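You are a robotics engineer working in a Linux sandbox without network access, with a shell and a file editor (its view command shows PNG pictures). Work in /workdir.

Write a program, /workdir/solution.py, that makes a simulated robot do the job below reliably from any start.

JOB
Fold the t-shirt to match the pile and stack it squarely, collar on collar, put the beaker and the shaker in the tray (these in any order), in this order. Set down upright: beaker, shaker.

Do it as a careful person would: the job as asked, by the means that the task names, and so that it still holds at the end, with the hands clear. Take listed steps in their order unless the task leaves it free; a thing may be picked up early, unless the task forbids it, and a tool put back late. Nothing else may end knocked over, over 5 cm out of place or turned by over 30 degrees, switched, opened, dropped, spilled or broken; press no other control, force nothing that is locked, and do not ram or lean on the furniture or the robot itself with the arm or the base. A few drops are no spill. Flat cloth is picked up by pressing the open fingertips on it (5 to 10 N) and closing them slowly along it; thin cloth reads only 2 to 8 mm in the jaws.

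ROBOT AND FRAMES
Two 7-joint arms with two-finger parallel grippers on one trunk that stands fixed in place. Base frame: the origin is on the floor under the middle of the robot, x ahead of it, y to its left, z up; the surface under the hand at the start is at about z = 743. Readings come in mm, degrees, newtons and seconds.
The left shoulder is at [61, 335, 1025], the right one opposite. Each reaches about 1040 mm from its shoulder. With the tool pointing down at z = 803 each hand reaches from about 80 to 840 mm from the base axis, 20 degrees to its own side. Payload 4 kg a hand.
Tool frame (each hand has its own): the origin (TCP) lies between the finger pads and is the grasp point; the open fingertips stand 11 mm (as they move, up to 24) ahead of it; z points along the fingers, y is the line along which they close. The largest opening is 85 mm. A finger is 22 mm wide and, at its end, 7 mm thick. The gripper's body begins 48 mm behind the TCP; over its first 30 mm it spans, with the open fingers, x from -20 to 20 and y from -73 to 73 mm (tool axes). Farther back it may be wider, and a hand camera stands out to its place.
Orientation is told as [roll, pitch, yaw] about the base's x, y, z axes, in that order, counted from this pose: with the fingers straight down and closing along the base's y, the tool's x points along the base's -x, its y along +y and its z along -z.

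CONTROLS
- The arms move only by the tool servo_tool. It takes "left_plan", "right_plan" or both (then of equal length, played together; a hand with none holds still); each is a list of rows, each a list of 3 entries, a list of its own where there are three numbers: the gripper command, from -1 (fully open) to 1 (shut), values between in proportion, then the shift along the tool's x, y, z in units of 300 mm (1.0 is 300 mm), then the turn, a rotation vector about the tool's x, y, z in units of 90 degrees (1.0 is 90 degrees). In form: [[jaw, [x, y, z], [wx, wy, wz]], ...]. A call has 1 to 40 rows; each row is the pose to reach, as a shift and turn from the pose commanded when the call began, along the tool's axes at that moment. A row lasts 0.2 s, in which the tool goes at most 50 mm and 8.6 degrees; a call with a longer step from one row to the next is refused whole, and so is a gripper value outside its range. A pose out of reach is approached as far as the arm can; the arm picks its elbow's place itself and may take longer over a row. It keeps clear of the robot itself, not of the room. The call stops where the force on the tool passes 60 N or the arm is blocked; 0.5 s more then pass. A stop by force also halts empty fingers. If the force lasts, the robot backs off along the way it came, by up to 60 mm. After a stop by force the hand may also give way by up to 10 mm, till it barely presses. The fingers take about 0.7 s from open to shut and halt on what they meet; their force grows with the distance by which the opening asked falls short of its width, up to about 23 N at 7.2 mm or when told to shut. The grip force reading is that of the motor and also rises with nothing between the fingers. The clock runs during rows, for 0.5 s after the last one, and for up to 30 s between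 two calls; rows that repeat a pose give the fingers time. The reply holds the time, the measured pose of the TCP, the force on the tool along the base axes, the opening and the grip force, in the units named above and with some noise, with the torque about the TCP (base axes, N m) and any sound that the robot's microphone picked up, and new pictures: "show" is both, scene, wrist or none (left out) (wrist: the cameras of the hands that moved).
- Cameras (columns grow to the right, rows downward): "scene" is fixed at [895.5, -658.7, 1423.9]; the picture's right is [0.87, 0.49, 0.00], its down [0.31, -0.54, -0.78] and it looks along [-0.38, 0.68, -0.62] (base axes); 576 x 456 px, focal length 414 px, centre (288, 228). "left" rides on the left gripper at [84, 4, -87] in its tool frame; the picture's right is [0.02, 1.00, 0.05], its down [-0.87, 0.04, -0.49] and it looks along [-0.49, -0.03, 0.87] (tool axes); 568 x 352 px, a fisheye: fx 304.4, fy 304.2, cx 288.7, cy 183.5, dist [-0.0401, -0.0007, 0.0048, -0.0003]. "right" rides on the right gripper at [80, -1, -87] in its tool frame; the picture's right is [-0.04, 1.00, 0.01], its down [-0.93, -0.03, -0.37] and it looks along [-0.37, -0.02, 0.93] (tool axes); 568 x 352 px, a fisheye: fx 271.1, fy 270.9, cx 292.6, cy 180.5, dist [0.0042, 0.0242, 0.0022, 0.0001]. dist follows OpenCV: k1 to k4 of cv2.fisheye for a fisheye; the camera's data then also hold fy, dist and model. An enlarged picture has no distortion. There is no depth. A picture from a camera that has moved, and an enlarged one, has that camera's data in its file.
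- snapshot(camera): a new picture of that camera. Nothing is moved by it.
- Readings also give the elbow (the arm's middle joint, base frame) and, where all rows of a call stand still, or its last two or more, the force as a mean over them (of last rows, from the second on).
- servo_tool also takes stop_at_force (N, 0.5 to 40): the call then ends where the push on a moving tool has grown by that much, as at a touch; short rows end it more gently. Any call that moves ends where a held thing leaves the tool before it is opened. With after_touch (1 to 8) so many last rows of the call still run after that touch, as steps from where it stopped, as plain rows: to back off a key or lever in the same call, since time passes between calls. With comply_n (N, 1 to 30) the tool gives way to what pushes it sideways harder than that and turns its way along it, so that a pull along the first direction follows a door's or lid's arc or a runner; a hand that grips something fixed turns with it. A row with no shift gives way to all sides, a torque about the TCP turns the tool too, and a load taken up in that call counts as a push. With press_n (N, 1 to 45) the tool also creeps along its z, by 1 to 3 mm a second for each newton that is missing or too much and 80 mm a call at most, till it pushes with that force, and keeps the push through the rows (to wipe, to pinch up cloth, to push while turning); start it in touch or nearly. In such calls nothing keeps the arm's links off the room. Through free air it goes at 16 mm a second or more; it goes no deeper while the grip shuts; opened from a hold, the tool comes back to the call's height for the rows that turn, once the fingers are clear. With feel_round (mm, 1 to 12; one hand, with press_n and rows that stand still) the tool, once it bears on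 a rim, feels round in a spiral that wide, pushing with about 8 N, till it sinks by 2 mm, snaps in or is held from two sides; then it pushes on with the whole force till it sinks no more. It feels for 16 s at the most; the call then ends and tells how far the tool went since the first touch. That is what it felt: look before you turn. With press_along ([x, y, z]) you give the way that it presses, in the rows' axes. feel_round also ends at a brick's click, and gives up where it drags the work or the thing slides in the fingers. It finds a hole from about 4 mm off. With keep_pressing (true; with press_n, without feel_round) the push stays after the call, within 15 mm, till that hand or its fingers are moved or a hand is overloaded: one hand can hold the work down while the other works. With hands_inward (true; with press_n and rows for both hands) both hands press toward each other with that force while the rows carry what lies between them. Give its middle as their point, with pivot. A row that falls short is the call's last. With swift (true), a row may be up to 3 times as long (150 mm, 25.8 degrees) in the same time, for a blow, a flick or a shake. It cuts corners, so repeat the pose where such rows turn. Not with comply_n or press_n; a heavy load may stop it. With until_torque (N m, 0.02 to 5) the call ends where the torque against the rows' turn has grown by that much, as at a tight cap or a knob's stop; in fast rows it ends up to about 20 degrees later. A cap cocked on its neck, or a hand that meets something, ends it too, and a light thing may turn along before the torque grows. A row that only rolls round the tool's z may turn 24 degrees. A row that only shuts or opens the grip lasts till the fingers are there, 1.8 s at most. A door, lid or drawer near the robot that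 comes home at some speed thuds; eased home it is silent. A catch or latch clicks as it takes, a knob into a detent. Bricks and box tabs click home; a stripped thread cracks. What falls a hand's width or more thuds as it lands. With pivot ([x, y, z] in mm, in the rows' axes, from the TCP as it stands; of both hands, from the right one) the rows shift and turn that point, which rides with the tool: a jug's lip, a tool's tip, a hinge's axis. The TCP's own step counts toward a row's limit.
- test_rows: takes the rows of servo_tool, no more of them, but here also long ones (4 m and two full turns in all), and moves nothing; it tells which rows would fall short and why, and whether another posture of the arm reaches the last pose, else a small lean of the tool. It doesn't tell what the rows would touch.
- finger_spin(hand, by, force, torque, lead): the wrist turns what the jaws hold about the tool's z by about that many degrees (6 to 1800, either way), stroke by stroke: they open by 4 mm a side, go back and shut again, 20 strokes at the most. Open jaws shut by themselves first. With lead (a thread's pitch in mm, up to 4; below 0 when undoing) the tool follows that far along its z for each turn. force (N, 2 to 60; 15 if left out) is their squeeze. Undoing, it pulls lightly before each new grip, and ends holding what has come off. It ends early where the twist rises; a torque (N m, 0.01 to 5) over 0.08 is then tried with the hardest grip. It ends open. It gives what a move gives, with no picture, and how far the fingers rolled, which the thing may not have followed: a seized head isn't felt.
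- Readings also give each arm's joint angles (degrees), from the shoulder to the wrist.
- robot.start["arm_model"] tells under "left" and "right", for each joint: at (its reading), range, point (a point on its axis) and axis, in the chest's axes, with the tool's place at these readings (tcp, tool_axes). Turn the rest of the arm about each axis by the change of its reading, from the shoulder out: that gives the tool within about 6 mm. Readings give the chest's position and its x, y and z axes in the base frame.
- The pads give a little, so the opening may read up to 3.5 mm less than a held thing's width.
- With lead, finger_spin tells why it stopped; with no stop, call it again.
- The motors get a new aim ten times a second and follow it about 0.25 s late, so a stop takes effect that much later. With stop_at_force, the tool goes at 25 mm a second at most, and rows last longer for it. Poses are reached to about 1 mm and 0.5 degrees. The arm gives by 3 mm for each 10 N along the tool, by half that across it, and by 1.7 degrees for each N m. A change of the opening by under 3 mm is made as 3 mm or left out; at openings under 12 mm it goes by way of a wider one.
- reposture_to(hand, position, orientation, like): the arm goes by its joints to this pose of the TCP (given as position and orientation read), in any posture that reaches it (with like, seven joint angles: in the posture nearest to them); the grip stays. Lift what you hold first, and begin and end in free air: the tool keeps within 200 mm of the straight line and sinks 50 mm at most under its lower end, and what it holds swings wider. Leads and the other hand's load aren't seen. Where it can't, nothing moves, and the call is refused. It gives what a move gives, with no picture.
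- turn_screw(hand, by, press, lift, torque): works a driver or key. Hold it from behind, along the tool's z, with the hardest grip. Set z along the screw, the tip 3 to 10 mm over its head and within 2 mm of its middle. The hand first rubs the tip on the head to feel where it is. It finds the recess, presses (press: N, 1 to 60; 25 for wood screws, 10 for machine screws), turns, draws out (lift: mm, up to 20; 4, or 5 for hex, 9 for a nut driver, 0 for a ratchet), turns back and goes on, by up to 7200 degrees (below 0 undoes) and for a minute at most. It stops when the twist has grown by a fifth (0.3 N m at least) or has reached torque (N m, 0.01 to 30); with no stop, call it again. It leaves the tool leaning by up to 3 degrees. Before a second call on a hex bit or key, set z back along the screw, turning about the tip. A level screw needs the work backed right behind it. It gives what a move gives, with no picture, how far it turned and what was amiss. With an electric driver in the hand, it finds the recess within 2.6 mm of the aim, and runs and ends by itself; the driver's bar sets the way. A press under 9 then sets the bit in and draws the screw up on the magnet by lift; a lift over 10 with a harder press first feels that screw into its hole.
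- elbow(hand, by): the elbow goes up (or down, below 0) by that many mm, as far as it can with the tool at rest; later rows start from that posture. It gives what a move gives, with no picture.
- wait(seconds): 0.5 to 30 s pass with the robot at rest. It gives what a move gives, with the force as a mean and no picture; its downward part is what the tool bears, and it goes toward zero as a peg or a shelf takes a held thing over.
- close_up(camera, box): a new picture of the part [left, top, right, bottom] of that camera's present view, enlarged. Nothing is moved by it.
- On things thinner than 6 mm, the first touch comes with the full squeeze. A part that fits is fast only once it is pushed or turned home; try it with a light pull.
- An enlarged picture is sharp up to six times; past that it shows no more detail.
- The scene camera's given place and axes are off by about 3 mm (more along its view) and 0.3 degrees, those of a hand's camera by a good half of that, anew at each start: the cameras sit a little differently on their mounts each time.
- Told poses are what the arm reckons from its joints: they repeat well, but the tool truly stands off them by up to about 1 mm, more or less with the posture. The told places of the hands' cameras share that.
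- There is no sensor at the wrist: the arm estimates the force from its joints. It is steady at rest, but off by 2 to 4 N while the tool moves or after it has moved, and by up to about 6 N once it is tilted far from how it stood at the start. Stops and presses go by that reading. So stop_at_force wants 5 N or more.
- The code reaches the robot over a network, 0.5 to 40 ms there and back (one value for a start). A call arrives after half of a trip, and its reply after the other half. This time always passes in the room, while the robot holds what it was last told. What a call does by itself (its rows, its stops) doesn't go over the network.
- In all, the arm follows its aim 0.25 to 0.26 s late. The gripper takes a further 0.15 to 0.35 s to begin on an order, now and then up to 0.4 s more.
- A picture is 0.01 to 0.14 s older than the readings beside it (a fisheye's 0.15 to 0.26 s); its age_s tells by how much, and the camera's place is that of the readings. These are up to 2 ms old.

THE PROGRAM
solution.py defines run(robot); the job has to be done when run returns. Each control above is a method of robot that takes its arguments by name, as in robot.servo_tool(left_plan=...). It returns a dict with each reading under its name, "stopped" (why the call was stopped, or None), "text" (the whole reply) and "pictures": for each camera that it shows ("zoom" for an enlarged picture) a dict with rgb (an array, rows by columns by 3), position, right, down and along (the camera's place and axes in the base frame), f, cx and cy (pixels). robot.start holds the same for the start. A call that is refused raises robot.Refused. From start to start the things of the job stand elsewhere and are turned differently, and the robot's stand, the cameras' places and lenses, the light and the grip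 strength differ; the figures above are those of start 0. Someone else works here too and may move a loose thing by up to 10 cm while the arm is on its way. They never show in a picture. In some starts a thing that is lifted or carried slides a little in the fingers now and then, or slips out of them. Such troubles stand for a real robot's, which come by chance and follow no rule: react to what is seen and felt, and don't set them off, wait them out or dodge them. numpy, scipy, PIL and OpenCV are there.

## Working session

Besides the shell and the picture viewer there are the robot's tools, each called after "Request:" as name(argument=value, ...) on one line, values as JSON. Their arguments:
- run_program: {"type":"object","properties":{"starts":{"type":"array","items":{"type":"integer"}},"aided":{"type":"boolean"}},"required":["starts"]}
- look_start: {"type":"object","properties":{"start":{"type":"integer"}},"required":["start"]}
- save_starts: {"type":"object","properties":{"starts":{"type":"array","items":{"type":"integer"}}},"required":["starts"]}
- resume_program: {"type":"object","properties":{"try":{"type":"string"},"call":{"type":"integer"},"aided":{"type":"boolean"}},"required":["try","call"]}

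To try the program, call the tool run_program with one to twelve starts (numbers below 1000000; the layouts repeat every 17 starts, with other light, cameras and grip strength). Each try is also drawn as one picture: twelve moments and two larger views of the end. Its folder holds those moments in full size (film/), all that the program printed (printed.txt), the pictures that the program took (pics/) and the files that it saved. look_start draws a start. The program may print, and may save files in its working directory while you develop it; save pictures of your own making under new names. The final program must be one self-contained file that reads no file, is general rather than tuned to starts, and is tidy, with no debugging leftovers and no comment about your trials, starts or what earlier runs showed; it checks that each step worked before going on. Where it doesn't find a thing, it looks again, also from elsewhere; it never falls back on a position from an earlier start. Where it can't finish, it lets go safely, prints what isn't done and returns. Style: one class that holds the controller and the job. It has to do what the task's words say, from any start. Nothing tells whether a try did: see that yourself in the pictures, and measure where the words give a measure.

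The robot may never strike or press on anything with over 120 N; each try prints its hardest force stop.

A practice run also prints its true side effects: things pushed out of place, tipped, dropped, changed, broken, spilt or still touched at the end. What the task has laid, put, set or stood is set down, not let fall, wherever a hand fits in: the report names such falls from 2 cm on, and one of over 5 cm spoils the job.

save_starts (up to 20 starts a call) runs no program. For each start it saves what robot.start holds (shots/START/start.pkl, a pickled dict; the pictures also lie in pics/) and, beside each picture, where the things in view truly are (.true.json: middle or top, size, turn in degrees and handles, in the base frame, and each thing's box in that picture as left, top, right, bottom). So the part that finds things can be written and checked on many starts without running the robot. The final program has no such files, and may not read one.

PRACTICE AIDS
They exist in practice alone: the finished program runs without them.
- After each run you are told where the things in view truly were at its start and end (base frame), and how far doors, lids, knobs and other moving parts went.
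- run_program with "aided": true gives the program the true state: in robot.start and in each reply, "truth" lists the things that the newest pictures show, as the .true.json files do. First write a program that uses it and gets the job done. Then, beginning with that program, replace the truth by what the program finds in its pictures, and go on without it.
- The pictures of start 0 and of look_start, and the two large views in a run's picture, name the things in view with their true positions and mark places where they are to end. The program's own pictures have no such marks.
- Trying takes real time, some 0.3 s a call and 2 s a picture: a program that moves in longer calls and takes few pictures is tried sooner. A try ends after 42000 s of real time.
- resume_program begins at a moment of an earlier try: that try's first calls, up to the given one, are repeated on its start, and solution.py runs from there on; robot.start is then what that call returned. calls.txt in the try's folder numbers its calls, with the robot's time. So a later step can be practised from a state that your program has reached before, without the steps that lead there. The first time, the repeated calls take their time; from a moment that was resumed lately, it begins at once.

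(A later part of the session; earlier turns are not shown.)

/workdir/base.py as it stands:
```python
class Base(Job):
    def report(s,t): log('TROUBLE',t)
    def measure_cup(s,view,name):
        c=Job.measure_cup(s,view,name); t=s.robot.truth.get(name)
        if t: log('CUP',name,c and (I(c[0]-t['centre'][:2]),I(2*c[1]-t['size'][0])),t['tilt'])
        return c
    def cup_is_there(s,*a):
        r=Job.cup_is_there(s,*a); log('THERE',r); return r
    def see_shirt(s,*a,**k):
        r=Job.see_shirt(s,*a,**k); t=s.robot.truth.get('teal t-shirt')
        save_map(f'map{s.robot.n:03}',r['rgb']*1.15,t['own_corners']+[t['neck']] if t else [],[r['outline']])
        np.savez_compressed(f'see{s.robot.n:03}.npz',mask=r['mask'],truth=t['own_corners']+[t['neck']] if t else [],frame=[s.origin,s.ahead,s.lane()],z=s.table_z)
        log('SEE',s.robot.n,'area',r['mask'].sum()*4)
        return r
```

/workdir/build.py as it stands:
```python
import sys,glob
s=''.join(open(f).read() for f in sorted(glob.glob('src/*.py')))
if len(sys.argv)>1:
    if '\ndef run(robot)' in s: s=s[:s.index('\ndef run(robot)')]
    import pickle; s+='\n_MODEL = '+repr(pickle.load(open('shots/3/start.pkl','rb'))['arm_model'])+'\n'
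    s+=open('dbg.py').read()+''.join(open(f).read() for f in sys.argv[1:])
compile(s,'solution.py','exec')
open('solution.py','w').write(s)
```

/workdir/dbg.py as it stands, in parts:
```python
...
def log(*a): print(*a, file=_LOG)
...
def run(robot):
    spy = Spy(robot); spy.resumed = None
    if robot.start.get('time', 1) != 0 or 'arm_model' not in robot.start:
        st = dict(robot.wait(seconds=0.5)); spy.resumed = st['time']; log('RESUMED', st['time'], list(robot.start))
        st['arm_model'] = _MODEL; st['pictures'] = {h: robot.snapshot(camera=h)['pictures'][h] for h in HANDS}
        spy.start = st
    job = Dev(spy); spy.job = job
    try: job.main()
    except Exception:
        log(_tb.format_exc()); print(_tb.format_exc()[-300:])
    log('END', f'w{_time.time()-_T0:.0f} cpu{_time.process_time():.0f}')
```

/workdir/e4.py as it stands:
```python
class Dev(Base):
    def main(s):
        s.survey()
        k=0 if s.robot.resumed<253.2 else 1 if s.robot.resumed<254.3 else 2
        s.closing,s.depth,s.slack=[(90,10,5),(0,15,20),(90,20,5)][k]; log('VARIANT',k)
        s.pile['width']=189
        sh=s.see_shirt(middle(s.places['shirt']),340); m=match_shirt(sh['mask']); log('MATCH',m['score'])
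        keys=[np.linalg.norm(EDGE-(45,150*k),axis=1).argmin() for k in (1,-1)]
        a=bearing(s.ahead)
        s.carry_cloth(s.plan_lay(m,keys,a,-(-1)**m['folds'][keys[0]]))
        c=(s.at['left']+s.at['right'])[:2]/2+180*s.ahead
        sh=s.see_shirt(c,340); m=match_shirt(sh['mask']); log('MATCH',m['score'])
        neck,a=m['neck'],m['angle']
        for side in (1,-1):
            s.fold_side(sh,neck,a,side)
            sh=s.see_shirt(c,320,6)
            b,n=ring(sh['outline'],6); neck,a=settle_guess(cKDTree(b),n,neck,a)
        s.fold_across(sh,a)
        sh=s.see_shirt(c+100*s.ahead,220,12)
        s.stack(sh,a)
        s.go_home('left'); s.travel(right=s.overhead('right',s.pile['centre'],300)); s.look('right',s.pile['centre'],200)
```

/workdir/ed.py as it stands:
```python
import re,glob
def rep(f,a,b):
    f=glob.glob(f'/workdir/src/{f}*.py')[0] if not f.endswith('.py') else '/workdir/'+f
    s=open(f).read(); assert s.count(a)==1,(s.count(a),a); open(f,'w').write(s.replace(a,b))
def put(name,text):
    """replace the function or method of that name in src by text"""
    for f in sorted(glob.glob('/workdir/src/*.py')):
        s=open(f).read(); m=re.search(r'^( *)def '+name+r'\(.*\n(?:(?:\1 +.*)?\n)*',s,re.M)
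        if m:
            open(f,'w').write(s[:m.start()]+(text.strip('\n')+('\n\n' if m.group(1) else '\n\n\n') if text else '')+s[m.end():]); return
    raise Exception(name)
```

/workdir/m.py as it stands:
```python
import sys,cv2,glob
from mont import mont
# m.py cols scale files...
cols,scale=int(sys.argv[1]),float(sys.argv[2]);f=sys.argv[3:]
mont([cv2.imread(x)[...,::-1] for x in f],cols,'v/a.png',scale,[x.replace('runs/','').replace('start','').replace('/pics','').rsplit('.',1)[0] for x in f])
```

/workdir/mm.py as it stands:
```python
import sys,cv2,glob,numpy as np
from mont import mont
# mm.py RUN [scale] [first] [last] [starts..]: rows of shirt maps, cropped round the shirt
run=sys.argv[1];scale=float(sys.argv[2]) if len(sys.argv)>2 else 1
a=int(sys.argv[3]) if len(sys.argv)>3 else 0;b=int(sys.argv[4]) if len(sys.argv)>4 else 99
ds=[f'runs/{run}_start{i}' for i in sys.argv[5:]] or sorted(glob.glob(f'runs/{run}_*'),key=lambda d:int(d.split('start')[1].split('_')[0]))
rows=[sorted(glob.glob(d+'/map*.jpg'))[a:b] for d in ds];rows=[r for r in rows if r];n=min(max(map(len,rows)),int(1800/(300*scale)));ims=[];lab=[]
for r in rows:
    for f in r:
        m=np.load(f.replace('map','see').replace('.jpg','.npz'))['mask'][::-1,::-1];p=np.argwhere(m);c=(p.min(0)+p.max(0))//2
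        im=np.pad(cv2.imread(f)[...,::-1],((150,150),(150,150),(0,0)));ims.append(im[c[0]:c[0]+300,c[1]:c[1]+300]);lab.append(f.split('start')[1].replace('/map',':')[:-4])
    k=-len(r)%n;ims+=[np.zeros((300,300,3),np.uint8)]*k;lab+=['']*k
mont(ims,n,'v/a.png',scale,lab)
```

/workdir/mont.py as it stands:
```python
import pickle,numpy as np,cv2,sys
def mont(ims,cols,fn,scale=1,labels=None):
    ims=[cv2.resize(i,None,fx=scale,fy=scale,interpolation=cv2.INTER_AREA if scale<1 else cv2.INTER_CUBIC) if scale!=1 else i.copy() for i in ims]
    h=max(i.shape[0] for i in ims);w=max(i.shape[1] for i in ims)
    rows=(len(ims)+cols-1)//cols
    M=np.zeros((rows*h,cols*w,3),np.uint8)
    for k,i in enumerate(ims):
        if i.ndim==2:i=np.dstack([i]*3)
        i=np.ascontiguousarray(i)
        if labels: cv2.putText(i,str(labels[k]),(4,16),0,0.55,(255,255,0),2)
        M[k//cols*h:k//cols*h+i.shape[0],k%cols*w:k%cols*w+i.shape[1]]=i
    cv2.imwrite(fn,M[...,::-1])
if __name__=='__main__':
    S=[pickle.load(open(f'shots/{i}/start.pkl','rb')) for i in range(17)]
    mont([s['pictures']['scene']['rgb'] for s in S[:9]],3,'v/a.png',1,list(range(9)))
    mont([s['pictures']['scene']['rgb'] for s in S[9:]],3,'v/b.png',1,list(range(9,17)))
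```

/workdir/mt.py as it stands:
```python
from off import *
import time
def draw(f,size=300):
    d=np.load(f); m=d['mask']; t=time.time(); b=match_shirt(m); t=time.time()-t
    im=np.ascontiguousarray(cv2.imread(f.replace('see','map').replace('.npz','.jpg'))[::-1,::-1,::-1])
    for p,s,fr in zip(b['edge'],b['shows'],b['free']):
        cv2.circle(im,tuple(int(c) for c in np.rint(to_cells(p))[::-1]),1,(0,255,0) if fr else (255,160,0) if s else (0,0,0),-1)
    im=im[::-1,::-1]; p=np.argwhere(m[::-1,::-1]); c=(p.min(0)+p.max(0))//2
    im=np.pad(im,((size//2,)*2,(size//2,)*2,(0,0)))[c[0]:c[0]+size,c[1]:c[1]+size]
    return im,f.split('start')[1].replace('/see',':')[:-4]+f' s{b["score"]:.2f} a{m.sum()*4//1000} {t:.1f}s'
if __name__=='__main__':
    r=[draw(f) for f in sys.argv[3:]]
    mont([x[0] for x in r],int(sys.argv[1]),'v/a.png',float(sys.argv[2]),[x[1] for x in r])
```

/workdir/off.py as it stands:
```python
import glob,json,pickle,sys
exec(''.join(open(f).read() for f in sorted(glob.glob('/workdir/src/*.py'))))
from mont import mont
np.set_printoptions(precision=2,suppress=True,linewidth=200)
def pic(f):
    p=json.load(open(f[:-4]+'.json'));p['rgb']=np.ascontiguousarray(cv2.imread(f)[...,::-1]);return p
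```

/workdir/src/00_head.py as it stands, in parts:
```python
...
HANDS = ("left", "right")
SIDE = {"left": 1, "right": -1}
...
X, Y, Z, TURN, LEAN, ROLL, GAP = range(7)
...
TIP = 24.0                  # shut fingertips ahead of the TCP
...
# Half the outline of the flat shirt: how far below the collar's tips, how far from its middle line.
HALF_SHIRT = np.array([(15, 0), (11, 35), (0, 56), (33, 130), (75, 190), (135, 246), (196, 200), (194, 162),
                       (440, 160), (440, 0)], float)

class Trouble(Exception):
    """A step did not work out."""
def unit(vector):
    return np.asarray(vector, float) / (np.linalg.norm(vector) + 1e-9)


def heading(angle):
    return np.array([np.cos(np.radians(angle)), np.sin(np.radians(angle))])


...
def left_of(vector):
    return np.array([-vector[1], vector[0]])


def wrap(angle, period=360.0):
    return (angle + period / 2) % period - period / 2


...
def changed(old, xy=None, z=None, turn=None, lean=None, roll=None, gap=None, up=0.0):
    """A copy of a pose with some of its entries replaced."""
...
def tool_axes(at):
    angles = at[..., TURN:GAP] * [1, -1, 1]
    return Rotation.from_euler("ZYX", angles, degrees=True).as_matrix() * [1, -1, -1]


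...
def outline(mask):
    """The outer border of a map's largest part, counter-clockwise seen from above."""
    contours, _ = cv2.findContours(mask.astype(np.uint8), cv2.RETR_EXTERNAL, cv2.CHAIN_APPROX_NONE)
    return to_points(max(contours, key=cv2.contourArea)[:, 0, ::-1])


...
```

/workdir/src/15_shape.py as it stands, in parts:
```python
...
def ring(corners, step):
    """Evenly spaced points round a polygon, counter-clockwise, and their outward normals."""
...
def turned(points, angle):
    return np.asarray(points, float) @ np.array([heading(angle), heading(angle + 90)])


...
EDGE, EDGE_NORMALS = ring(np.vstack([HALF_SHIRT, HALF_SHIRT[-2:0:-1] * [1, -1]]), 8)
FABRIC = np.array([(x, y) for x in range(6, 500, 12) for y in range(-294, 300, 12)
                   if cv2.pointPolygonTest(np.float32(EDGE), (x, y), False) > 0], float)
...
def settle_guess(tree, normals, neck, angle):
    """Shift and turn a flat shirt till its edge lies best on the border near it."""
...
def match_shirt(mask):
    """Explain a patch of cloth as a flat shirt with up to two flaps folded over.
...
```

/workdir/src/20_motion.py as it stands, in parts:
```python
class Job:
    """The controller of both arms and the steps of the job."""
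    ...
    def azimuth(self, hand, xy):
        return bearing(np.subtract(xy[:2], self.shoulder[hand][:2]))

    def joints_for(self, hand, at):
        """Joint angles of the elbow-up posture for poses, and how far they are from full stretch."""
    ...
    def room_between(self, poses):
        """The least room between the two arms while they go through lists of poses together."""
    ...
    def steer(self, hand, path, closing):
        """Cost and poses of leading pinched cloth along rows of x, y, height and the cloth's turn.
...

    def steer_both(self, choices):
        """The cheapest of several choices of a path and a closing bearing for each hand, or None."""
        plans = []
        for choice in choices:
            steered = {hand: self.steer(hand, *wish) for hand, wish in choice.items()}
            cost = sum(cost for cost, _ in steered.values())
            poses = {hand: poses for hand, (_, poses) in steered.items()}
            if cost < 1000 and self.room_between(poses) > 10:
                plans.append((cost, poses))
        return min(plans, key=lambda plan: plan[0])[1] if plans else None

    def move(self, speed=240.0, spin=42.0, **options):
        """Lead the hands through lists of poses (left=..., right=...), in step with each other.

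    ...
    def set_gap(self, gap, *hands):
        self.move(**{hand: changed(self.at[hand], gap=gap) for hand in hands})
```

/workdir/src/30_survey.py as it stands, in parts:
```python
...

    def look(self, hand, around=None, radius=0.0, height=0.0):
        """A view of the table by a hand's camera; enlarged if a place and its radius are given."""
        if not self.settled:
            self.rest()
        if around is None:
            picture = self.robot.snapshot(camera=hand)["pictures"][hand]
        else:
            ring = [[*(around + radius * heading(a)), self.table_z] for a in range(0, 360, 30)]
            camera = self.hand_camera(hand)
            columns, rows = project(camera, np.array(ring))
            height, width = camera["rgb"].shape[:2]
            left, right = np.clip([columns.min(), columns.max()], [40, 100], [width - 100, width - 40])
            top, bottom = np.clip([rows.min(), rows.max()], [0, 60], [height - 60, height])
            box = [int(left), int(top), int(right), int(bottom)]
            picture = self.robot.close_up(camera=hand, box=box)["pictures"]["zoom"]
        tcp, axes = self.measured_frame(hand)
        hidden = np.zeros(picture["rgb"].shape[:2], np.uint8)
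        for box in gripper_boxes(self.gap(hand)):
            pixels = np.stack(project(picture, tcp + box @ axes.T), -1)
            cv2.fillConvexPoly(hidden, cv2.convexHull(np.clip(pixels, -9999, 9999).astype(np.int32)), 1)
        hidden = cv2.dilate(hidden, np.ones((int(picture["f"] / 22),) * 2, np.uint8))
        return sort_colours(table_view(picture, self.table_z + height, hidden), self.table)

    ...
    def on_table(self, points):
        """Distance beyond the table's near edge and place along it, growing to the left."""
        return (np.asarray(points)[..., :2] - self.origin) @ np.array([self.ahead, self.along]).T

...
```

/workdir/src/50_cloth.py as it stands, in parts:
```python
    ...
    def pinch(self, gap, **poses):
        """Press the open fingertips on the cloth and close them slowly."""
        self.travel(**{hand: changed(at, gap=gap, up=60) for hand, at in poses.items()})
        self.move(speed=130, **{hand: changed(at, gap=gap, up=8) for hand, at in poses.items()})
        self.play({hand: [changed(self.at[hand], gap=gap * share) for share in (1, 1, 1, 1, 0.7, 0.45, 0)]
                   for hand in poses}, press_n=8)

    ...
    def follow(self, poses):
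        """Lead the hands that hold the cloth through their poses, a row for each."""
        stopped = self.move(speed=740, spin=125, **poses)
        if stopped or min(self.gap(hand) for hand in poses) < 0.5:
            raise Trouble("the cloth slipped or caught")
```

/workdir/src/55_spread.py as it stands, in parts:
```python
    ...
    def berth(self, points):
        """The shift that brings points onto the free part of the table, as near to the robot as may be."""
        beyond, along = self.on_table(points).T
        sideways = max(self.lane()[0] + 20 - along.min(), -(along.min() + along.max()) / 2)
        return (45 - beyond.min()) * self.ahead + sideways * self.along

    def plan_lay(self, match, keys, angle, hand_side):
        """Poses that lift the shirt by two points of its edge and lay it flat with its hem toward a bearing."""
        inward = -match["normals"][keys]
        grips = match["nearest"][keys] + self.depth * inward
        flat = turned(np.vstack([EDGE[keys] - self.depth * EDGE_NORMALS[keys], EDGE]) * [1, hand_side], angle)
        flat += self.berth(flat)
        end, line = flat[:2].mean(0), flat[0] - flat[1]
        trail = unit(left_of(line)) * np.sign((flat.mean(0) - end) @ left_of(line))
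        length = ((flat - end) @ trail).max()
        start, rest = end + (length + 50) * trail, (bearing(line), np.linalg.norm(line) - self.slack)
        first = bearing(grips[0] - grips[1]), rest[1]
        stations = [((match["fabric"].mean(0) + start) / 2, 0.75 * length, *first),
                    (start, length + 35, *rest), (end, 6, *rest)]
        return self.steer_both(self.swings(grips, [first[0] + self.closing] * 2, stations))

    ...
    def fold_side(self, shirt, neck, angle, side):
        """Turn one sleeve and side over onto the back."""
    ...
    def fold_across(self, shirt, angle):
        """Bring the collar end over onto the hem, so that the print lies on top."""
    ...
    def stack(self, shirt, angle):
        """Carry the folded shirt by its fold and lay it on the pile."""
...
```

```bash
cd /workdir; cut -c1-220 runs/008_start3/log.txt | head -26; ls runs/008_start3/pics | tail -4; python m.py 2 1 $(ls runs/008_start3/pics/*.png | tail -2)
```

```text
RESUMED 253.1 ['stopped', 'text', 'time', 'left_position', 'left_orientation', 'left_force', 'left_torque', 'left_finger_gap', 'left_grasp_force', 'left_joint angles', 'left_elbow', 'right_position', 'right_orientation',
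#1 repos reposture<survey<main w686 t260.8 L[340,331] h460.3 [0,30,0] g85.0 F[-1.8 -1.2  1.6] j[0,-26,0,100,0,77,0]
      shirt [[332,406,757],[488,185,760],[295,-70,713],[599,250,744]] neck[518,9,745] open0.65 top33
#2 repos reposture<survey<main w689 t265.1 R[340,-330] h460.5 [0,30,0] g85.0 F[ 0.  -0.5  0.9] j[-1,-27,0,100,0,77,1]
#3 servo travel<go_home<survey w690 t265.8 L[340,329] h519.9 [0,30,0] g85.0 F[-1.2 -0.1 -0.3] j[0,-24,1,87,-1,87,1] R[341,-329] h519.8 [0,30,0] g85.0 F[ 0.5 -1.2 -0.7] j[0,-24,0,87,0,86,0]
#4 wait rest<look<survey w691 t266.8 L[339,329] h519.4 [0,30,-1] g85.0 F[-1.7 -0.2 -0.5] j[0,-24,1,87,-1,87,1] R[341,-329] h519.6 [0,30,0] g85.0 F[-0.1 -1.5 -0.7] j[0,-24,0,87,0,86,0]
#5 snaps look<survey<main w691
#6 snaps look<survey<main w692
#7 servo travel<feel_table<survey w694 t269.9 R[717,-122] h31.2 [18,0,0] g0.0 F[0.8 0.2 2.1] j[15,67,-8,39,8,75,-3]
#8 wait rest<feel_table<survey w695 t271.0 L[339,329] h519.4 [0,30,-1] g85.0 F[-0.8 -0.4  0.7] j[0,-24,1,87,-1,87,1] R[715,-123] h28.0 [18,0,0] g0.0 F[ 1.8 -1.1  0.7] j[15,67,-8,39,8,74,-3]
#9 servo feel_table<survey<main w698 t274.6 R[716,-123] h1.5 [18,0,0] g0.0 F[-0.1 -0.7  1.7] j[15,69,-8,40,8,71,-3] STOP stopped in row 15 (right hand): the force on the tool changed by as much as was asked; the commande
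#10 servo travel<go_home<survey w700 t278.1 L[407,328] h519.7 [0,30,0] g85.0 F[-0.4 -2.5  1.1] j[0,-15,0,82,0,83,0] R[397,-333] h520.0 [0,30,0] g85.0 F[-0.7 -0.6  0.8] j[-3,-16,0,83,-2,84,2]
      shirt [[332,406,757],[488,185,760],[295,-70,713],[599,250,744]] neck[518,9,745] open0.65 top31
#11 wait rest<look<survey w701 t279.2 L[407,328] h519.6 [0,30,0] g85.0 F[-0.4 -2.6  1. ] j[0,-15,0,82,0,83,0] R[397,-333] h520.1 [0,30,0] g85.0 F[-0.6 -0.6  0.7] j[-3,-16,0,83,-2,84,2]
#12 snaps look<survey<main w702
#13 snaps look<survey<main w702
#14 snaps look<take_stock<survey w703
#15 snaps look<take_stock<survey w704
#16 servo travel<find_pile<survey w705 t281.0 R[358,-324] h301.0 [-2,25,0] g85.0 F[ 1.  -1.4  0.3] j[-4,-21,-4,124,-1,52,-1]
#17 wait rest<look<find_pile w706 t282.0 L[407,328] h519.7 [0,30,0] g85.0 F[-0.2 -2.4  1.4] j[0,-15,0,82,0,83,0] R[358,-324] h299.7 [-2,25,0] g85.0 F[ 0.6 -1.   0.5] j[-4,-21,-4,124,-1,52,-1]
#18 close look<find_pile<survey w706
Traceback (most recent call last):
  File "solution.py", line 1146, in run
    try: job.main()
         ~~~~~~~~^^
  File "solution.py", line 1166, in main
210_right.json
210_right.png
214_zoom.json
214_zoom.png
```

View /workdir/v/a.png

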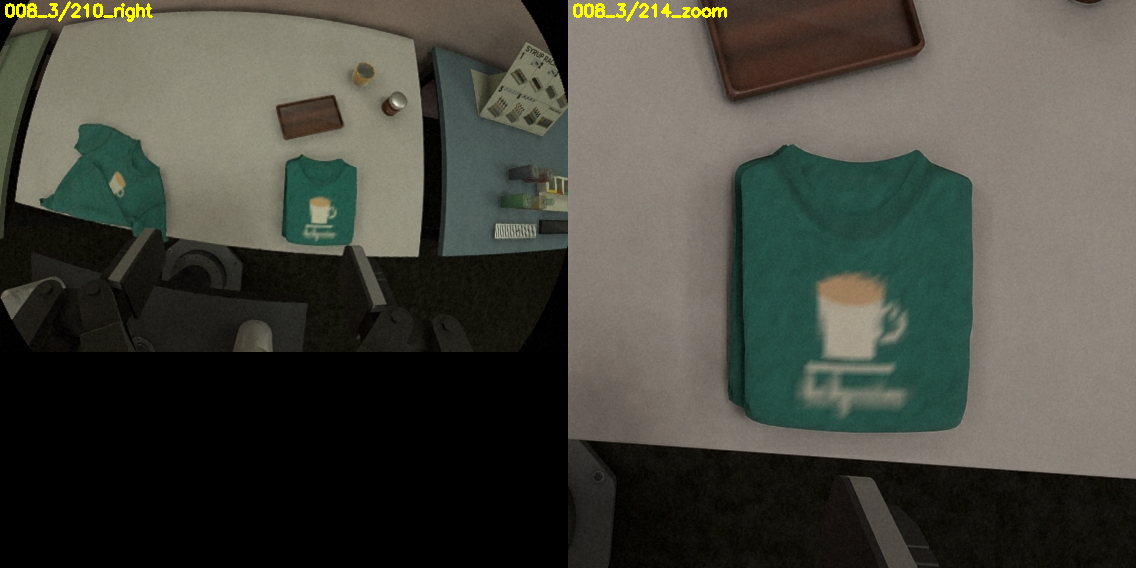

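```bash
cd /workdir && python - <<'E'
from ed import *
rep('30','radius=0.0, height=0.0):','radius=0.0, level=0.0):')
rep('30','self.table_z + height, hidden','self.table_z + level, hidden')
rep('dbg.py',", list(robot.start))",")")
rep('dbg.py',"print(_tb.format_exc()[-300:])","print(_tb.format_exc()[-100:])")
E
python build.py base.py e4.py
```

```text
(no output)
```

Request:
resume_program(try="007_start3", call=161, aided=true)

```text
start 3: the program ran to its end; ended at 319 s after 40 calls; force stops 0; side effects: none; picture: runs/009_start3/film.png
truly, at the start (base frame, mm): teal t-shirt middle [455.0, 174.0, 777.0], its own corners (two of the hem, then the upper outer ends) [[425.0, 136.0, 745.0], [442.0, 200.0, 745.0], [449.0, 270.0, 745.0], [473.0, 98.0, 744.0]], the middle of its top edge [456.0, 212.0, 795.0], 18% lying open; beaker middle [641.0, 331.0, 772.0], turned 57.0 degrees; tray top [661.0, -432.0, 748.0], turned -72.0 degrees; shaker middle [621.0, 55.0, 780.0], turned -51.0 degrees; folded teal t-shirt middle [438.0, -470.0, 774.0], turned -89.0 degrees; folded teal t-shirt middle [448.0, -465.0, 753.0], turned -92.0 degrees
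truly, at the end (base frame, mm): teal t-shirt middle [550.0, 9.0, 749.0], its own corners (two of the hem, then the upper outer ends) [[771.0, 167.0, 745.0], [757.0, -121.0, 745.0], [463.0, -202.0, 744.0], [490.0, 167.0, 744.0]], the middle of its top edge [446.0, 8.0, 753.0], 80% lying open; beaker middle [800.0, -577.0, 772.0], turned -2.0 degrees; tray top [661.0, -432.0, 748.0], turned -72.0 degrees; shaker middle [720.0, -669.0, 780.0], turned -103.0 degrees
 make that move with the cloth")
<run_path>.Trouble: the hands cannot make that move with the cloth
```

```bash
cd /workdir; cat > lg.sh <<'E'
#!/bin/bash
# lg.sh RUN START pattern [n]
grep -E "$3" runs/$1_start$2/log.txt | sed -E 's/ j\[[^]]*\]//g; s/ servo / /; s/<[a-z_<]*//' | cut -c1-${5:-190} | head -${4:-40}
E
chmod +x lg.sh; ./lg.sh 009 3 'pinch<|follow|let_go|MATCH|SEE|Trouble|Error|END'; python mm.py 009 1.3
```

```text
SEE 28 area 94940
MATCH 0.4981985057078924
#29 travel w40 t297.9 L[581,135] h60.3 [23,0,0] g30.1 F[ 0.1 -1.3  0.3] R[372,-61] h60.5 [44,0,0] g30.4 F[0.9 0.3 0.1]
#30 pinch w42 t299.1 L[582,138] h7.8 [23,0,0] g30.1 F[ 0.9 -1.9  1.1] R[371,-61] h8.1 [43,0,0] g30.4 F[ 1.4 -0.1 -0.7]
#31 pinch w125 t306.8 L[584,138] h1.4 [23,0,0] g3.8 F[ 1.3 -0.8  8.5] R[371,-59] h2.0 [44,0,0] g4.5 F[0.1 0.2 7.1]
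#32 follow w173 t312.8 L[412,139] h2.3 [63,0,0] g2.1 F[ 3.5 -1.4  2.4] R[408,-145] h4.3 [83,0,0] g2.8 F[1.2 0.  3.2]
#33 let_go w196 t315.5 L[412,138] h70.1 [63,0,0] g30.1 F[ 1.5 -0.2  2.5] R[409,-146] h71.2 [83,0,0] g30.1 F[ 1.6 -1.   0.5]
SEE 37 area 119656
MATCH 0.4482840266081642
    raise Trouble("the hands cannot make that move with the cloth")
>.Trouble: the hands cannot make that move with the cloth
END w203 cpu2
```

View /workdir/v/a.png

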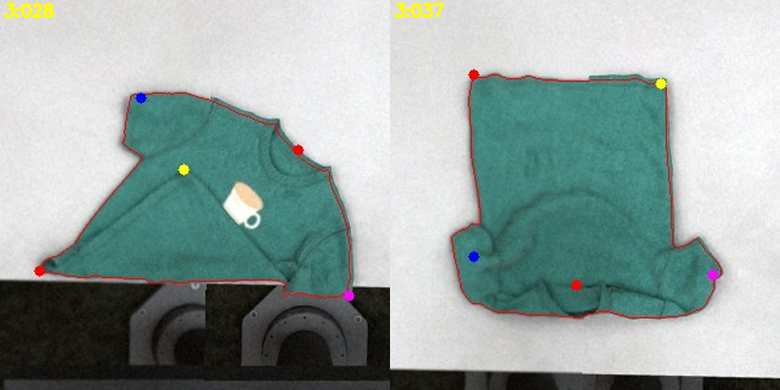

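```bash
cd /workdir && python - <<'E'
from ed import *
rep('00','(194, 162),\n                       (440, 160)','(194, 156),\n                       (440, 151)')
rep('50','(1, 1, 1, 1, 0.7, 0.45, 0)','(1, 1, 1, 0.5, 0)')
put('let_go','''
    def let_go(self, away, *hands):
        """Open the fingers and stroke off over the edge that they held, which lays it flat."""
        self.set_gap(45, *hands)
        self.move(speed=150, **{hand: [changed(self.at[hand], self.at[hand][:2] + way * unit(away), up=up)
                                       for way, up in ((10, 2), (60, 2), (65, 55))] for hand in hands})
''')
put('carry_cloth','''
    def carry_cloth(self, poses, gap=26):
        """Pinch the cloth at the first poses, lead it through the others and let it go."""
        if poses is None:
            raise Trouble("the hands cannot make that move with the cloth")
        self.pinch(gap, **{hand: path[0] for hand, path in poses.items()})
        self.follow({hand: path[1:] for hand, path in poses.items()})
        self.let_go(sum(path[-1] - path[-3] for path in poses.values())[:2], *poses)
''')
rep('55','(end, 6, *rest)','(end, 9, *rest)')
rep('e4.py','''        neck,a=m['neck'],m['angle']
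''','''        keys=[np.linalg.norm(EDGE-(440,132*k),axis=1).argmin() for k in (1,-1)]
        b,n=ring(sh['outline'],6); neck,an=c-230*s.ahead,a
        far=(b@s.ahead).max(); neck=neck+(far-440-neck@s.ahead)*s.ahead
        neck,an=settle_guess(cKDTree(b),n,neck,an); e=neck+turned(EDGE,an)
        m=dict(normals=turned(EDGE_NORMALS,an),nearest=b[cKDTree(b).query(e)[1]],fabric=neck+turned(FABRIC,an))
        s.carry_cloth(s.plan_lay(m,keys,a,1))
        sh=s.see_shirt(c,340); m=match_shirt(sh['mask']); log('MATCH',m['score'])
        neck,a=m['neck'],m['angle']
''')
rep('e4.py','(90,10,5)','(90,9,5)')
E
python build.py base.py e4.py
```

```text
(no output)
```

Request:
resume_program(try="007_start3", call=161, aided=true)

```text
start 3: the program ran to its end; ended at 353 s after 53 calls; force stops 0; side effects: none; picture: runs/010_start3/film.png
truly, at the start (base frame, mm): teal t-shirt middle [455.0, 174.0, 777.0], its own corners (two of the hem, then the upper outer ends) [[425.0, 136.0, 745.0], [442.0, 200.0, 745.0], [449.0, 270.0, 745.0], [473.0, 98.0, 744.0]], the middle of its top edge [456.0, 212.0, 795.0], 18% lying open; beaker middle [641.0, 331.0, 772.0], turned 57.0 degrees; tray top [661.0, -432.0, 748.0], turned -72.0 degrees; shaker middle [621.0, 55.0, 780.0], turned -51.0 degrees; folded teal t-shirt middle [438.0, -470.0, 774.0], turned -89.0 degrees; folded teal t-shirt middle [448.0, -465.0, 753.0], turned -92.0 degrees
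truly, at the end (base frame, mm): teal t-shirt middle [574.0, -1.0, 748.0], its own corners (two of the hem, then the upper outer ends) [[801.0, 154.0, 754.0], [790.0, -152.0, 746.0], [489.0, -148.0, 744.0], [506.0, 151.0, 744.0]], the middle of its top edge [378.0, 0.0, 745.0], 90% lying open; beaker middle [800.0, -577.0, 772.0], turned -2.0 degrees; tray top [661.0, -432.0, 748.0], turned -72.0 degrees; shaker middle [720.0, -669.0, 780.0], turned -103.0 degrees
 make that move with the cloth")
<run_path>.Trouble: the hands cannot make that move with the cloth
```

```bash
cd /workdir; ./lg.sh 010 3 'servo pinch<|follow|MATCH|SEE|Trouble|Error|END'; python mm.py 010 1.3 1
```

```text
SEE 28 area 95004
MATCH 0.5461126310989513
#30 pinch w44 t297.9 L[583,140] h6.8 [24,0,0] g25.5 F[ 0.3 -1.4  0.5] R[375,-61] h7.4 [44,0,0] g26.2 F[ 0.8 -0.6  0.8]
#31 pinch w110 t305.1 L[584,140] h1.0 [24,0,0] g3.1 F[-0.1 -0.5  7.9] R[375,-60] h1.6 [44,0,0] g2.8 F[0.3 0.6 8.7]
#32 follow w157 t311.1 L[411,138] h6.1 [64,0,0] g2.8 F[ 0.  -0.8  2.6] R[406,-146] h6.2 [84,0,0] g2.8 F[ 1.3 -1.3  1. ]
SEE 38 area 135660
MATCH 0.5584348504019915
#40 pinch w195 t325.2 L[767,142] h8.8 [-72,7,0] g26.2 F[ 1.4 -1.7  0. ] R[758,-124] h9.5 [78,8,0] g25.5 F[ 0.4 -0.1 -1. ]
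#41 pinch w251 t332.1 L[769,140] h1.9 [-72,7,0] g3.1 F[-0.2 -0.9  8.1] R[759,-121] h2.8 [78,8,0] g1.8 F[-0.8  0.2  8.5]
#42 follow w292 t338.6 L[787,118] h4.0 [-62,15,-1] g2.8 F[ 0.  -1.6  0.2] R[783,-140] h4.7 [68,14,0] g1.8 F[ 2.  -1.3  2.9]
SEE 50 area 135848
MATCH 0.6804605563155495
    raise Trouble("the hands cannot make that move with the cloth")
>.Trouble: the hands cannot make that move with the cloth
END w330 cpu3
```

View /workdir/v/a.png

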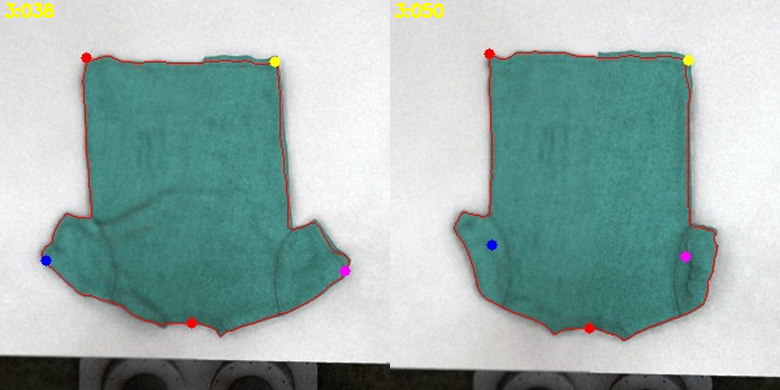

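```bash
cd /workdir
cat > t5.py <<'E'
from off import *
im=np.full((1000,1100,3),255,np.uint8)
def dr(p,c): cv2.polylines(im,[np.int32(p[:,::-1]*2+[550,50])],True,c,1)
for x in range(0,460,50): cv2.line(im,(0,50+2*x),(1100,50+2*x),(220,220,220))
for y in range(-250,260,50): cv2.line(im,(550+2*y,0),(550+2*y,1000),(220,220,220))
for f,c in(('038',(255,0,0)),('050',(0,150,0)),('028',(0,0,255))):
    m=np.load(f'runs/010_start3/see{f}.npz')['mask']; b=match_shirt(m); p=turned(outline(m)-b['neck'],-b['angle']); dr(p,c); dr(p*[1,-1],c)
dr(EDGE,(0,0,0))
cv2.imwrite('v/a.png',im[:,500:])
class R: pass
r=R(); r.start=pickle.load(open('shots/3/start.pkl','rb')); j=Job(r)
m=np.load(f'runs/010_start3/see038.npz')['mask']; b=match_shirt(m)
j.pile={'width':189}; j.depth=9; j.closing=90
def sb(ch):
    for c in ch:
        st={h:j.steer(h,*w) for h,w in c.items()}
        print([round(v[0]) for v in st.values()], j.room_between({h:v[1] for h,v in st.items()}))
        for h in st: print(h,st[h][1][::6,:5].round().tolist())
j.steer_both=sb; j.carry_cloth=lambda p:0
j.fold_side({'outline':outline(m)},b['neck'],b['angle'],1)
E
python t5.py
```

```text
[1, 41] -39.935092910546146
left [[468.0, 221.0, 743.0, -170.0, 0.0], [468.0, 115.0, 840.0, -170.0, 0.0], [468.0, 9.0, 757.0, -170.0, 0.0]]
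right [[750.0, 159.0, 748.0, 20.0, 30.0], [750.0, 115.0, 791.0, 20.0, 22.0], [750.0, 72.0, 760.0, 20.0, 15.0]]
[1, 10] -58.370506528746084
right [[468.0, 221.0, 743.0, -10.0, 0.0], [468.0, 115.0, 840.0, -10.0, 0.0], [468.0, 9.0, 757.0, -10.0, 0.0]]
left [[750.0, 159.0, 743.0, -10.0, 0.0], [750.0, 115.0, 789.0, -10.0, 8.0], [750.0, 72.0, 758.0, -10.0, 8.0]]
```

View /workdir/v/a.png

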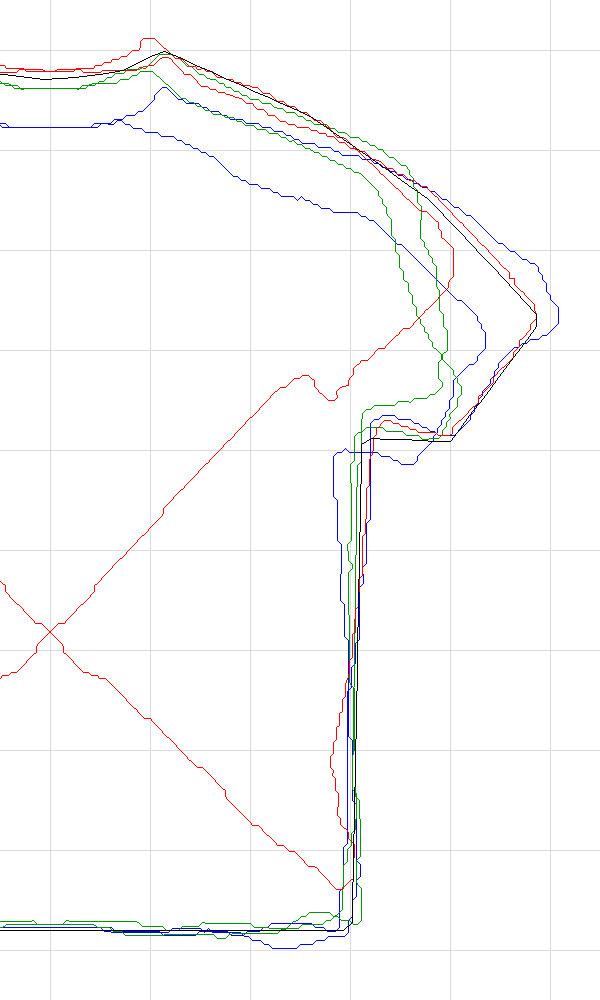

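```bash
cd /workdir && python - <<'E'
from ed import *
import re
s=open('src/00_head.py').read()
s=re.sub(r'HALF_SHIRT = np.array\(.*?float\)\n','''HALF_SHIRT = np.array([(13, 0), (10, 35), (0, 54), (33, 130), (68, 185), (132, 243), (190, 200), (187, 155),
                       (434, 152), (434, 0)], float)
# Radii of the balls that enclose a forearm, its hand and the hand's camera.
ARM_RADII = np.array([60] * 5 + [50] * 4 + [30])
''',s,flags=re.S); open('src/00_head.py','w').write(s)
put('room_between','''
    def arm_balls(self, hand, poses):
        """The centres of the balls that enclose an arm, for each of several poses."""
        axes, (swing, pitch) = tool_axes(poses), np.radians(self.joints_for(hand, poses)[0][:2])
        upper = [np.sin(pitch) * np.cos(swing), -SIDE[hand] * np.sin(pitch) * np.sin(swing), np.cos(pitch)]
        elbow = self.shoulder[hand] + self.upper_arm * np.transpose(upper)
        wrist, body = (poses[:, :3] - back * axes[..., 2] for back in (self.hand_length, 70))
        camera = poses[:, :3] + axes @ (self.mount[hand]["position"] - [0, 0, TIP + 10])
        return np.stack([*np.linspace(elbow, wrist, 5), *np.linspace(wrist, body, 5)[1:], camera], 1)
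''')
put('steer','''
    def steer(self, hand, path, closing, obstacles):
        """Cost and poses of leading pinched cloth along rows of x, y, height and the cloth's turn.

        The hand closes about along a bearing, turns with the cloth, leans as little as it can
        and keeps clear of the other arm's balls.
        """
        turns, leans = np.mgrid[-160:161:10, 0:76:7.5].reshape(2, -1)
        turns += 10 * round(self.azimuth(hand, path[0]) / 10) + wrap(closing, 10)
        poses = np.zeros((len(path), len(turns), 7))
        poses[..., :3], poses[..., TURN], poses[..., LEAN] = path[:, None, :3], turns, leans
        poses[..., Z] += self.table_z + 11 * np.sin(np.radians(leans))
        ease = np.array([self.ease(hand, row) for row in poses])
        for row, margins, balls in zip(poses, ease, obstacles):
            apart = (cdist(self.arm_balls(hand, row).reshape(-1, 3), balls) - ARM_RADII).min(1)
            margins[:] = np.minimum(margins, (apart.reshape(len(row), -1) - ARM_RADII).min(1) / 8)
        weight = np.r_[1, np.full(len(path) - 2, 1 / len(path)), 1][:, None]
        strain = weight * leans * (1 + (leans > 50)) / 2 + np.maximum(4 - ease, 0) * np.where(ease < 1, 400, 1)
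        steps = ((turns - turns[:, None]) ** 2 + (leans - leans[:, None]) ** 2) / 200
        nearby = np.argsort(steps, axis=1)[:, :21]
        step_costs, plans = np.take_along_axis(steps, nearby, 1), []
        for first in np.unique(turns):
            costs = strain + weight * (turns - first - path[:, 3:]) ** 2 / 60
            totals = [np.where(turns == first, costs[0], np.inf) + wrap(first + 90 - closing, 180) ** 2 / 60]
            for cost in costs[1:]:
                totals.append(cost + (totals[-1][nearby] + step_costs).min(1))
            plans.append(totals)
        totals = min(plans, key=lambda totals: totals[-1].min())
        states = [totals[-1].argmin()]
        for total in totals[-2::-1]:
            states.append(nearby[states[-1]][(total[nearby[states[-1]]] + step_costs[states[-1]]).argmin()])
        best = poses[np.arange(len(path)), states[::-1]]
        best[1:-1, TURN:GAP] = (best[:-2] + 2 * best[1:-1] + best[2:])[:, TURN:GAP] / 4
        return totals[-1].min(), best
''')
put('steer_both','''
    def steer_both(self, choices):
        """The cheapest of several choices of a path and a closing bearing for each hand, or None."""
        plans = []
        for choice in choices:
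            for first, second in (HANDS, HANDS[::-1]):
                spots = choice[second][0][:, None, :3] + [0, 0, self.table_z + 90]
                cost, poses = self.steer(first, *choice[first], np.repeat(spots, len(ARM_RADII), 1))
                more, others = self.steer(second, *choice[second], self.arm_balls(first, poses))
                if cost + more < 1000:
                    plans.append((cost + more, {first: poses, second: others}))
        return min(plans, key=lambda plan: plan[0])[1] if plans else None
''')
E
cat > t5.py <<'E'
from off import *
import time
class R: pass
r=R(); r.start=pickle.load(open('shots/3/start.pkl','rb')); j=Job(r)
j.depth=9; j.closing=90; j.slack=5
def show(p,gap=0):
    if p is None: print('   NONE'); return
    print('  ',*[f"{h[0]} {np.rint(p[h][0,[0,1,3,4]]).astype(int).tolist()}>{np.rint(p[h][-1,[0,1,3,4]]).astype(int).tolist()} ml{p[h][:,4].max():.0f}" for h in HANDS])
j.carry_cloth=show
for k,(x,y,a) in {3:(438,-470,-1),12:(535,-189,13),11:(533,-265,0),5:(569,-484,0),9:(572,-479,13),2:(424,-380,-13)}.items():
    j.ahead=heading(a); j.along=left_of(j.ahead); c=np.array([x,y.__float__()]); j.origin=np.array([((c@j.ahead)-145)/j.ahead[0],0]); j.ends=[-700,700]
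    j.pile={'centre':c,'axis':j.ahead,'width':189,'length':229}
    t=time.time(); e=turned(EDGE,a); neck=j.berth(e); e=e+neck; print(k,j.origin,j.on_table(neck))
    m=dict(normals=turned(EDGE_NORMALS,a),nearest=e,fabric=neck+turned(FABRIC,a))
    keys=[np.linalg.norm(EDGE-(45,150*k),axis=1).argmin() for k in (1,-1)]
    show(j.plan_lay(m,keys,a,1))
    for s in(1,-1): j.fold_side({'outline':e},neck,a,s)
    j.fold_across({'outline':neck+turned([(0,95),(0,-95),(434,-95),(434,95)],a)},a)
    j.stack({'outline':neck+turned([(215,95),(215,-95),(434,-95),(434,95)],a)},a); print('   t',round(time.time()-t,1))
E
python t5.py
```

```text
3 [301.18   0.  ] [44.    0.44]
   l [402, 145, -81, 0]>[402, 143, -81, 0] ml43 r [396, -146, 79, 0]>[396, -144, 79, 0] ml43
   l [761, 135, -1, 8]>[759, 42, -1, 8] ml15 r [482, 224, -1, 22]>[478, -37, -1, 0] ml38
   l [473, -231, -11, 15]>[478, 32, -11, 0] ml30 r [759, -147, -1, 8]>[760, -61, -1, 8] ml8
   l [369, 74, -91, 8]>[757, 67, -91, 22] ml22 r [367, -76, -71, 0]>[755, -82, -51, 15] ml15
   l [583, 71, -81, 8]>[352, -393, -81, 15] ml45 r [581, -79, -81, 0]>[349, -543, -81, 0] ml19
   t 1.9
12 [342.55   0.  ] [ 44.   154.99]
   l [370, 316, -67, 0]>[371, 313, -67, 0] ml41 r [435, 32, 93, 0]>[435, 34, 93, 0] ml64
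   l [721, 393, 13, 0]>[742, 302, 13, 0] ml0 r [429, 412, 23, 30]>[488, 158, 23, 0] ml30
   l [787, 118, 13, 15]>[768, 203, 13, 8] ml15 r [530, -32, 13, 0]>[471, 225, 13, 15] ml30
   l [356, 239, 103, 0]>[734, 326, 103, 0] ml0 r [390, 93, 73, 0]>[768, 180, 63, 38] ml38
   l [565, 287, -107, 0]>[433, -136, -107, 0] ml38 r [598, 141, 83, 8]>[467, -282, 73, 0] ml41
   t 1.9
11 [388.   0.] [ 44.   117.43]
   l [486, 264, -80, 0]>[486, 261, -80, 0] ml58 r [485, -28, 80, 0]>[485, -25, 80, 0] ml64
   l [845, 260, 0, 15]>[845, 167, 0, 15] ml22 r [565, 344, 10, 38]>[565, 83, 10, 8] ml45
   l [848, -22, -10, 30]>[848, 64, -10, 22] ml30 r [564, -110, 10, 0]>[564, 152, 10, 38] ml38
   l [455, 192, 70, 0]>[843, 192, 50, 38] ml38 r [455, 42, 70, 8]>[843, 42, 60, 38] ml38
   l [669, 192, -80, 15]>[446, -190, -80, 15] ml41 r [669, 42, 60, 15]>[446, -340, 50, 0] ml38
   t 1.9
5 [424.   0.] [44.    0.44]
   l [522, 147, -70, 0]>[522, 144, -70, 0] ml64 r [521, -145, 70, 0]>[521, -142, 70, 0] ml64
   l [881, 143, 0, 22]>[881, 50, 0, 30] ml30 r [601, 227, 10, 45]>[601, -34, 10, 8] ml45
   l [600, -227, -10, 45]>[600, 35, -10, 0] ml45 r [884, -139, 10, 22]>[884, -53, 10, 30] ml30
   l [491, 75, -80, 22]>[879, 75, -60, 45] ml45 r [491, -75, 60, 0]>[879, -75, 50, 38] ml38
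   l [705, 75, -70, 8]>[482, -409, -70, 30] ml66 r [705, -75, -70, 0]>[482, -559, -70, 0] ml43
   t 2.0
9 [312.6   0. ] [44.    0.44]
   l [375, 165, -67, 0]>[376, 163, -67, 0] ml36 r [440, -119, 93, 0]>[439, -117, 93, 0] ml56
   l [726, 243, -167, 0]>[747, 152, -167, 0] ml0 r [434, 262, 13, 8]>[493, 7, 13, 0] ml22
   l [792, -32, 3, 22]>[773, 52, 3, 15] ml22 r [535, -182, 13, 0]>[476, 74, 13, 15] ml22
   l [361, 89, 103, 0]>[739, 176, 103, 0] ml0 r [395, -58, 83, 8]>[773, 30, 73, 22] ml22
   l [569, 137, -67, 15]>[470, -426, -67, 30] ml56 r [603, -9, -57, 0]>[504, -572, -57, 0] ml26
   t 2.0
2 [362.92   0.  ] [44.   25.91]
   l [497, 146, -83, 0]>[497, 143, -83, 0] ml58 r [431, -138, 67, 0]>[431, -136, 67, 0] ml43
   l [593, 207, -23, 0]>[534, -48, -23, 22] ml30 r [846, 62, -3, 38]>[825, -29, -3, 22] ml38
   l [489, -236, -13, 22]>[548, 20, -13, 0] ml30 r [786, -214, -13, 8]>[805, -130, -13, 15] ml15
   l [451, 83, -73, 8]>[829, -4, -63, 30] ml30 r [417, -63, 67, 22]>[795, -150, 67, 15] ml30
   l [659, 35, -83, 8]>[356, -287, -73, 0] ml43 r [626, -111, -83, 0]>[322, -433, -83, 0] ml21
   t 1.9
```

```bash
cd /workdir && python - <<'E'
s=open('e4.py').read(); a=s.index("        keys=[np.linalg.norm(EDGE-(440"); b=s.index("        neck,a=m['neck']"); open('e4.py','w').write(s[:a]+s[b:])
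E
python build.py base.py e4.py
```

```text
(no output)
```

Request:
resume_program(try="007_start3", call=161, aided=true)

```text
start 3: the program ran to its end; ended at 329 s after 46 calls; force stops 0; side effects: none; picture: runs/011_start3/film.png
truly, at the start (base frame, mm): teal t-shirt middle [455.0, 174.0, 777.0], its own corners (two of the hem, then the upper outer ends) [[425.0, 136.0, 745.0], [442.0, 200.0, 745.0], [449.0, 270.0, 745.0], [473.0, 98.0, 744.0]], the middle of its top edge [456.0, 212.0, 795.0], 18% lying open; beaker middle [641.0, 331.0, 772.0], turned 57.0 degrees; tray top [661.0, -432.0, 748.0], turned -72.0 degrees; shaker middle [621.0, 55.0, 780.0], turned -51.0 degrees; folded teal t-shirt middle [438.0, -470.0, 774.0], turned -89.0 degrees; folded teal t-shirt middle [448.0, -465.0, 753.0], turned -92.0 degrees
truly, at the end (base frame, mm): teal t-shirt middle [554.0, 10.0, 748.0], its own corners (two of the hem, then the upper outer ends) [[779.0, 168.0, 745.0], [774.0, -119.0, 750.0], [464.0, -186.0, 744.0], [456.0, 235.0, 755.0]], the middle of its top edge [366.0, 4.0, 745.0], 91% lying open; beaker middle [800.0, -577.0, 772.0], turned -2.0 degrees; tray top [661.0, -432.0, 748.0], turned -72.0 degrees; shaker middle [720.0, -669.0, 780.0], turned -103.0 degrees
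not get to {np.rint(goal[:3])}")
<run_path>.Trouble: the left hand does not get to [754. 156. 805.]
```

```bash
cd /workdir; ./lg.sh 011 3 'follow|MATCH|SEE|Trouble|Error|END' 40 250; python mm.py 011 1.2 1
```

```text
SEE 28 area 94900
MATCH 0.5633427159813397
#32 follow w197 t313.1 L[411,141] h3.4 [74,0,0] g2.8 F[ 1.7 -0.1  2.4] R[407,-148] h6.7 [75,0,0] g4.5 F[2.4 0.9 1.1]
SEE 38 area 136568
MATCH 0.6715226129184019
    raise Trouble(f"the {hand} hand does not get to {np.rint(goal[:3])}")
>.Trouble: the left hand does not get to [754. 156. 805.]
END w243 cpu3
```

View /workdir/v/a.png

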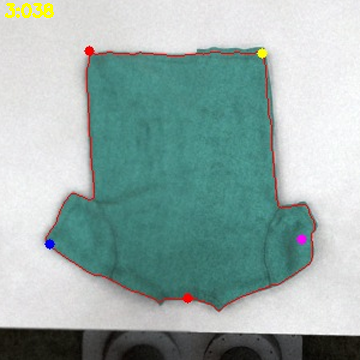

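```bash
cd /workdir && grep -A12 'SEE 38' runs/011_start3/log.txt | cut -c1-520 | head -14; grep '#3[45]' runs/011_start3/log.txt | cut -c1-300
```

```text
SEE 38 area 136568
MATCH 0.6715226129184019
#39 servo travel<pinch<carry_cloth w240 t325.4 L[745,156] h160.1 [3,1,0] g25.9 F[ 1.4 -1.3 -0.2] j[13,71,-28,8,27,102,-19] R[462,212] h159.5 [3,23,0] g26.2 F[ 0.4 -0.6  0.6] j[43,55,-50,62,63,77,-89]
#40 servo travel<pinch<carry_cloth w241 t326.7 L[752,157] h81.9 [3,0,0] g25.9 F[ 1.  -0.6  1.5] j[10,72,-28,19,26,90,-22]
#41 servo travel<pinch<carry_cloth w242 t328.2 L[752,156] h83.2 [3,0,0] g25.9 F[1.1 0.  1.4] j[10,72,-28,19,26,90,-22]
  REFUSED reposture_to ['reposture', 'travel', 'pinch'] it found no way there; nothing moved
#42 servo travel<pinch<carry_cloth w243 t328.9 L[752,156] h83.2 [3,0,0] g25.9 F[ 1.  -0.1  1.5] j[10,72,-28,19,26,90,-22]
Traceback (most recent call last):
  File "solution.py", line 1152, in run
    try: job.main()
         ~~~~~~~~^^
  File "solution.py", line 1184, in main
    s.fold_side(sh,neck,a,side)
#34 servo let_go<carry_cloth<main w230 t316.1 L[346,142] h58.0 [74,0,0] g45.1 F[ 1.7 -0.3  2. ] j[29,25,-5,124,5,31,-112] R[341,-146] h61.6 [75,0,0] g44.4 F[-0.5 -0.2 -0.3] j[-14,52,-76,123,61,61,-22]
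#35 servo travel<see_shirt<see_shirt w232 t319.2 L[442,148] h399.4 [-1,25,0] g84.7 F[ 0.3 -1.9 -1.2] j[-5,-1,-40,90,14,70,-36] R[436,-147] h399.6 [-1,25,0] g85.0 F[ 1.  -0.6  0.5] j[-46,10,-96,90,29,76,-52]
```

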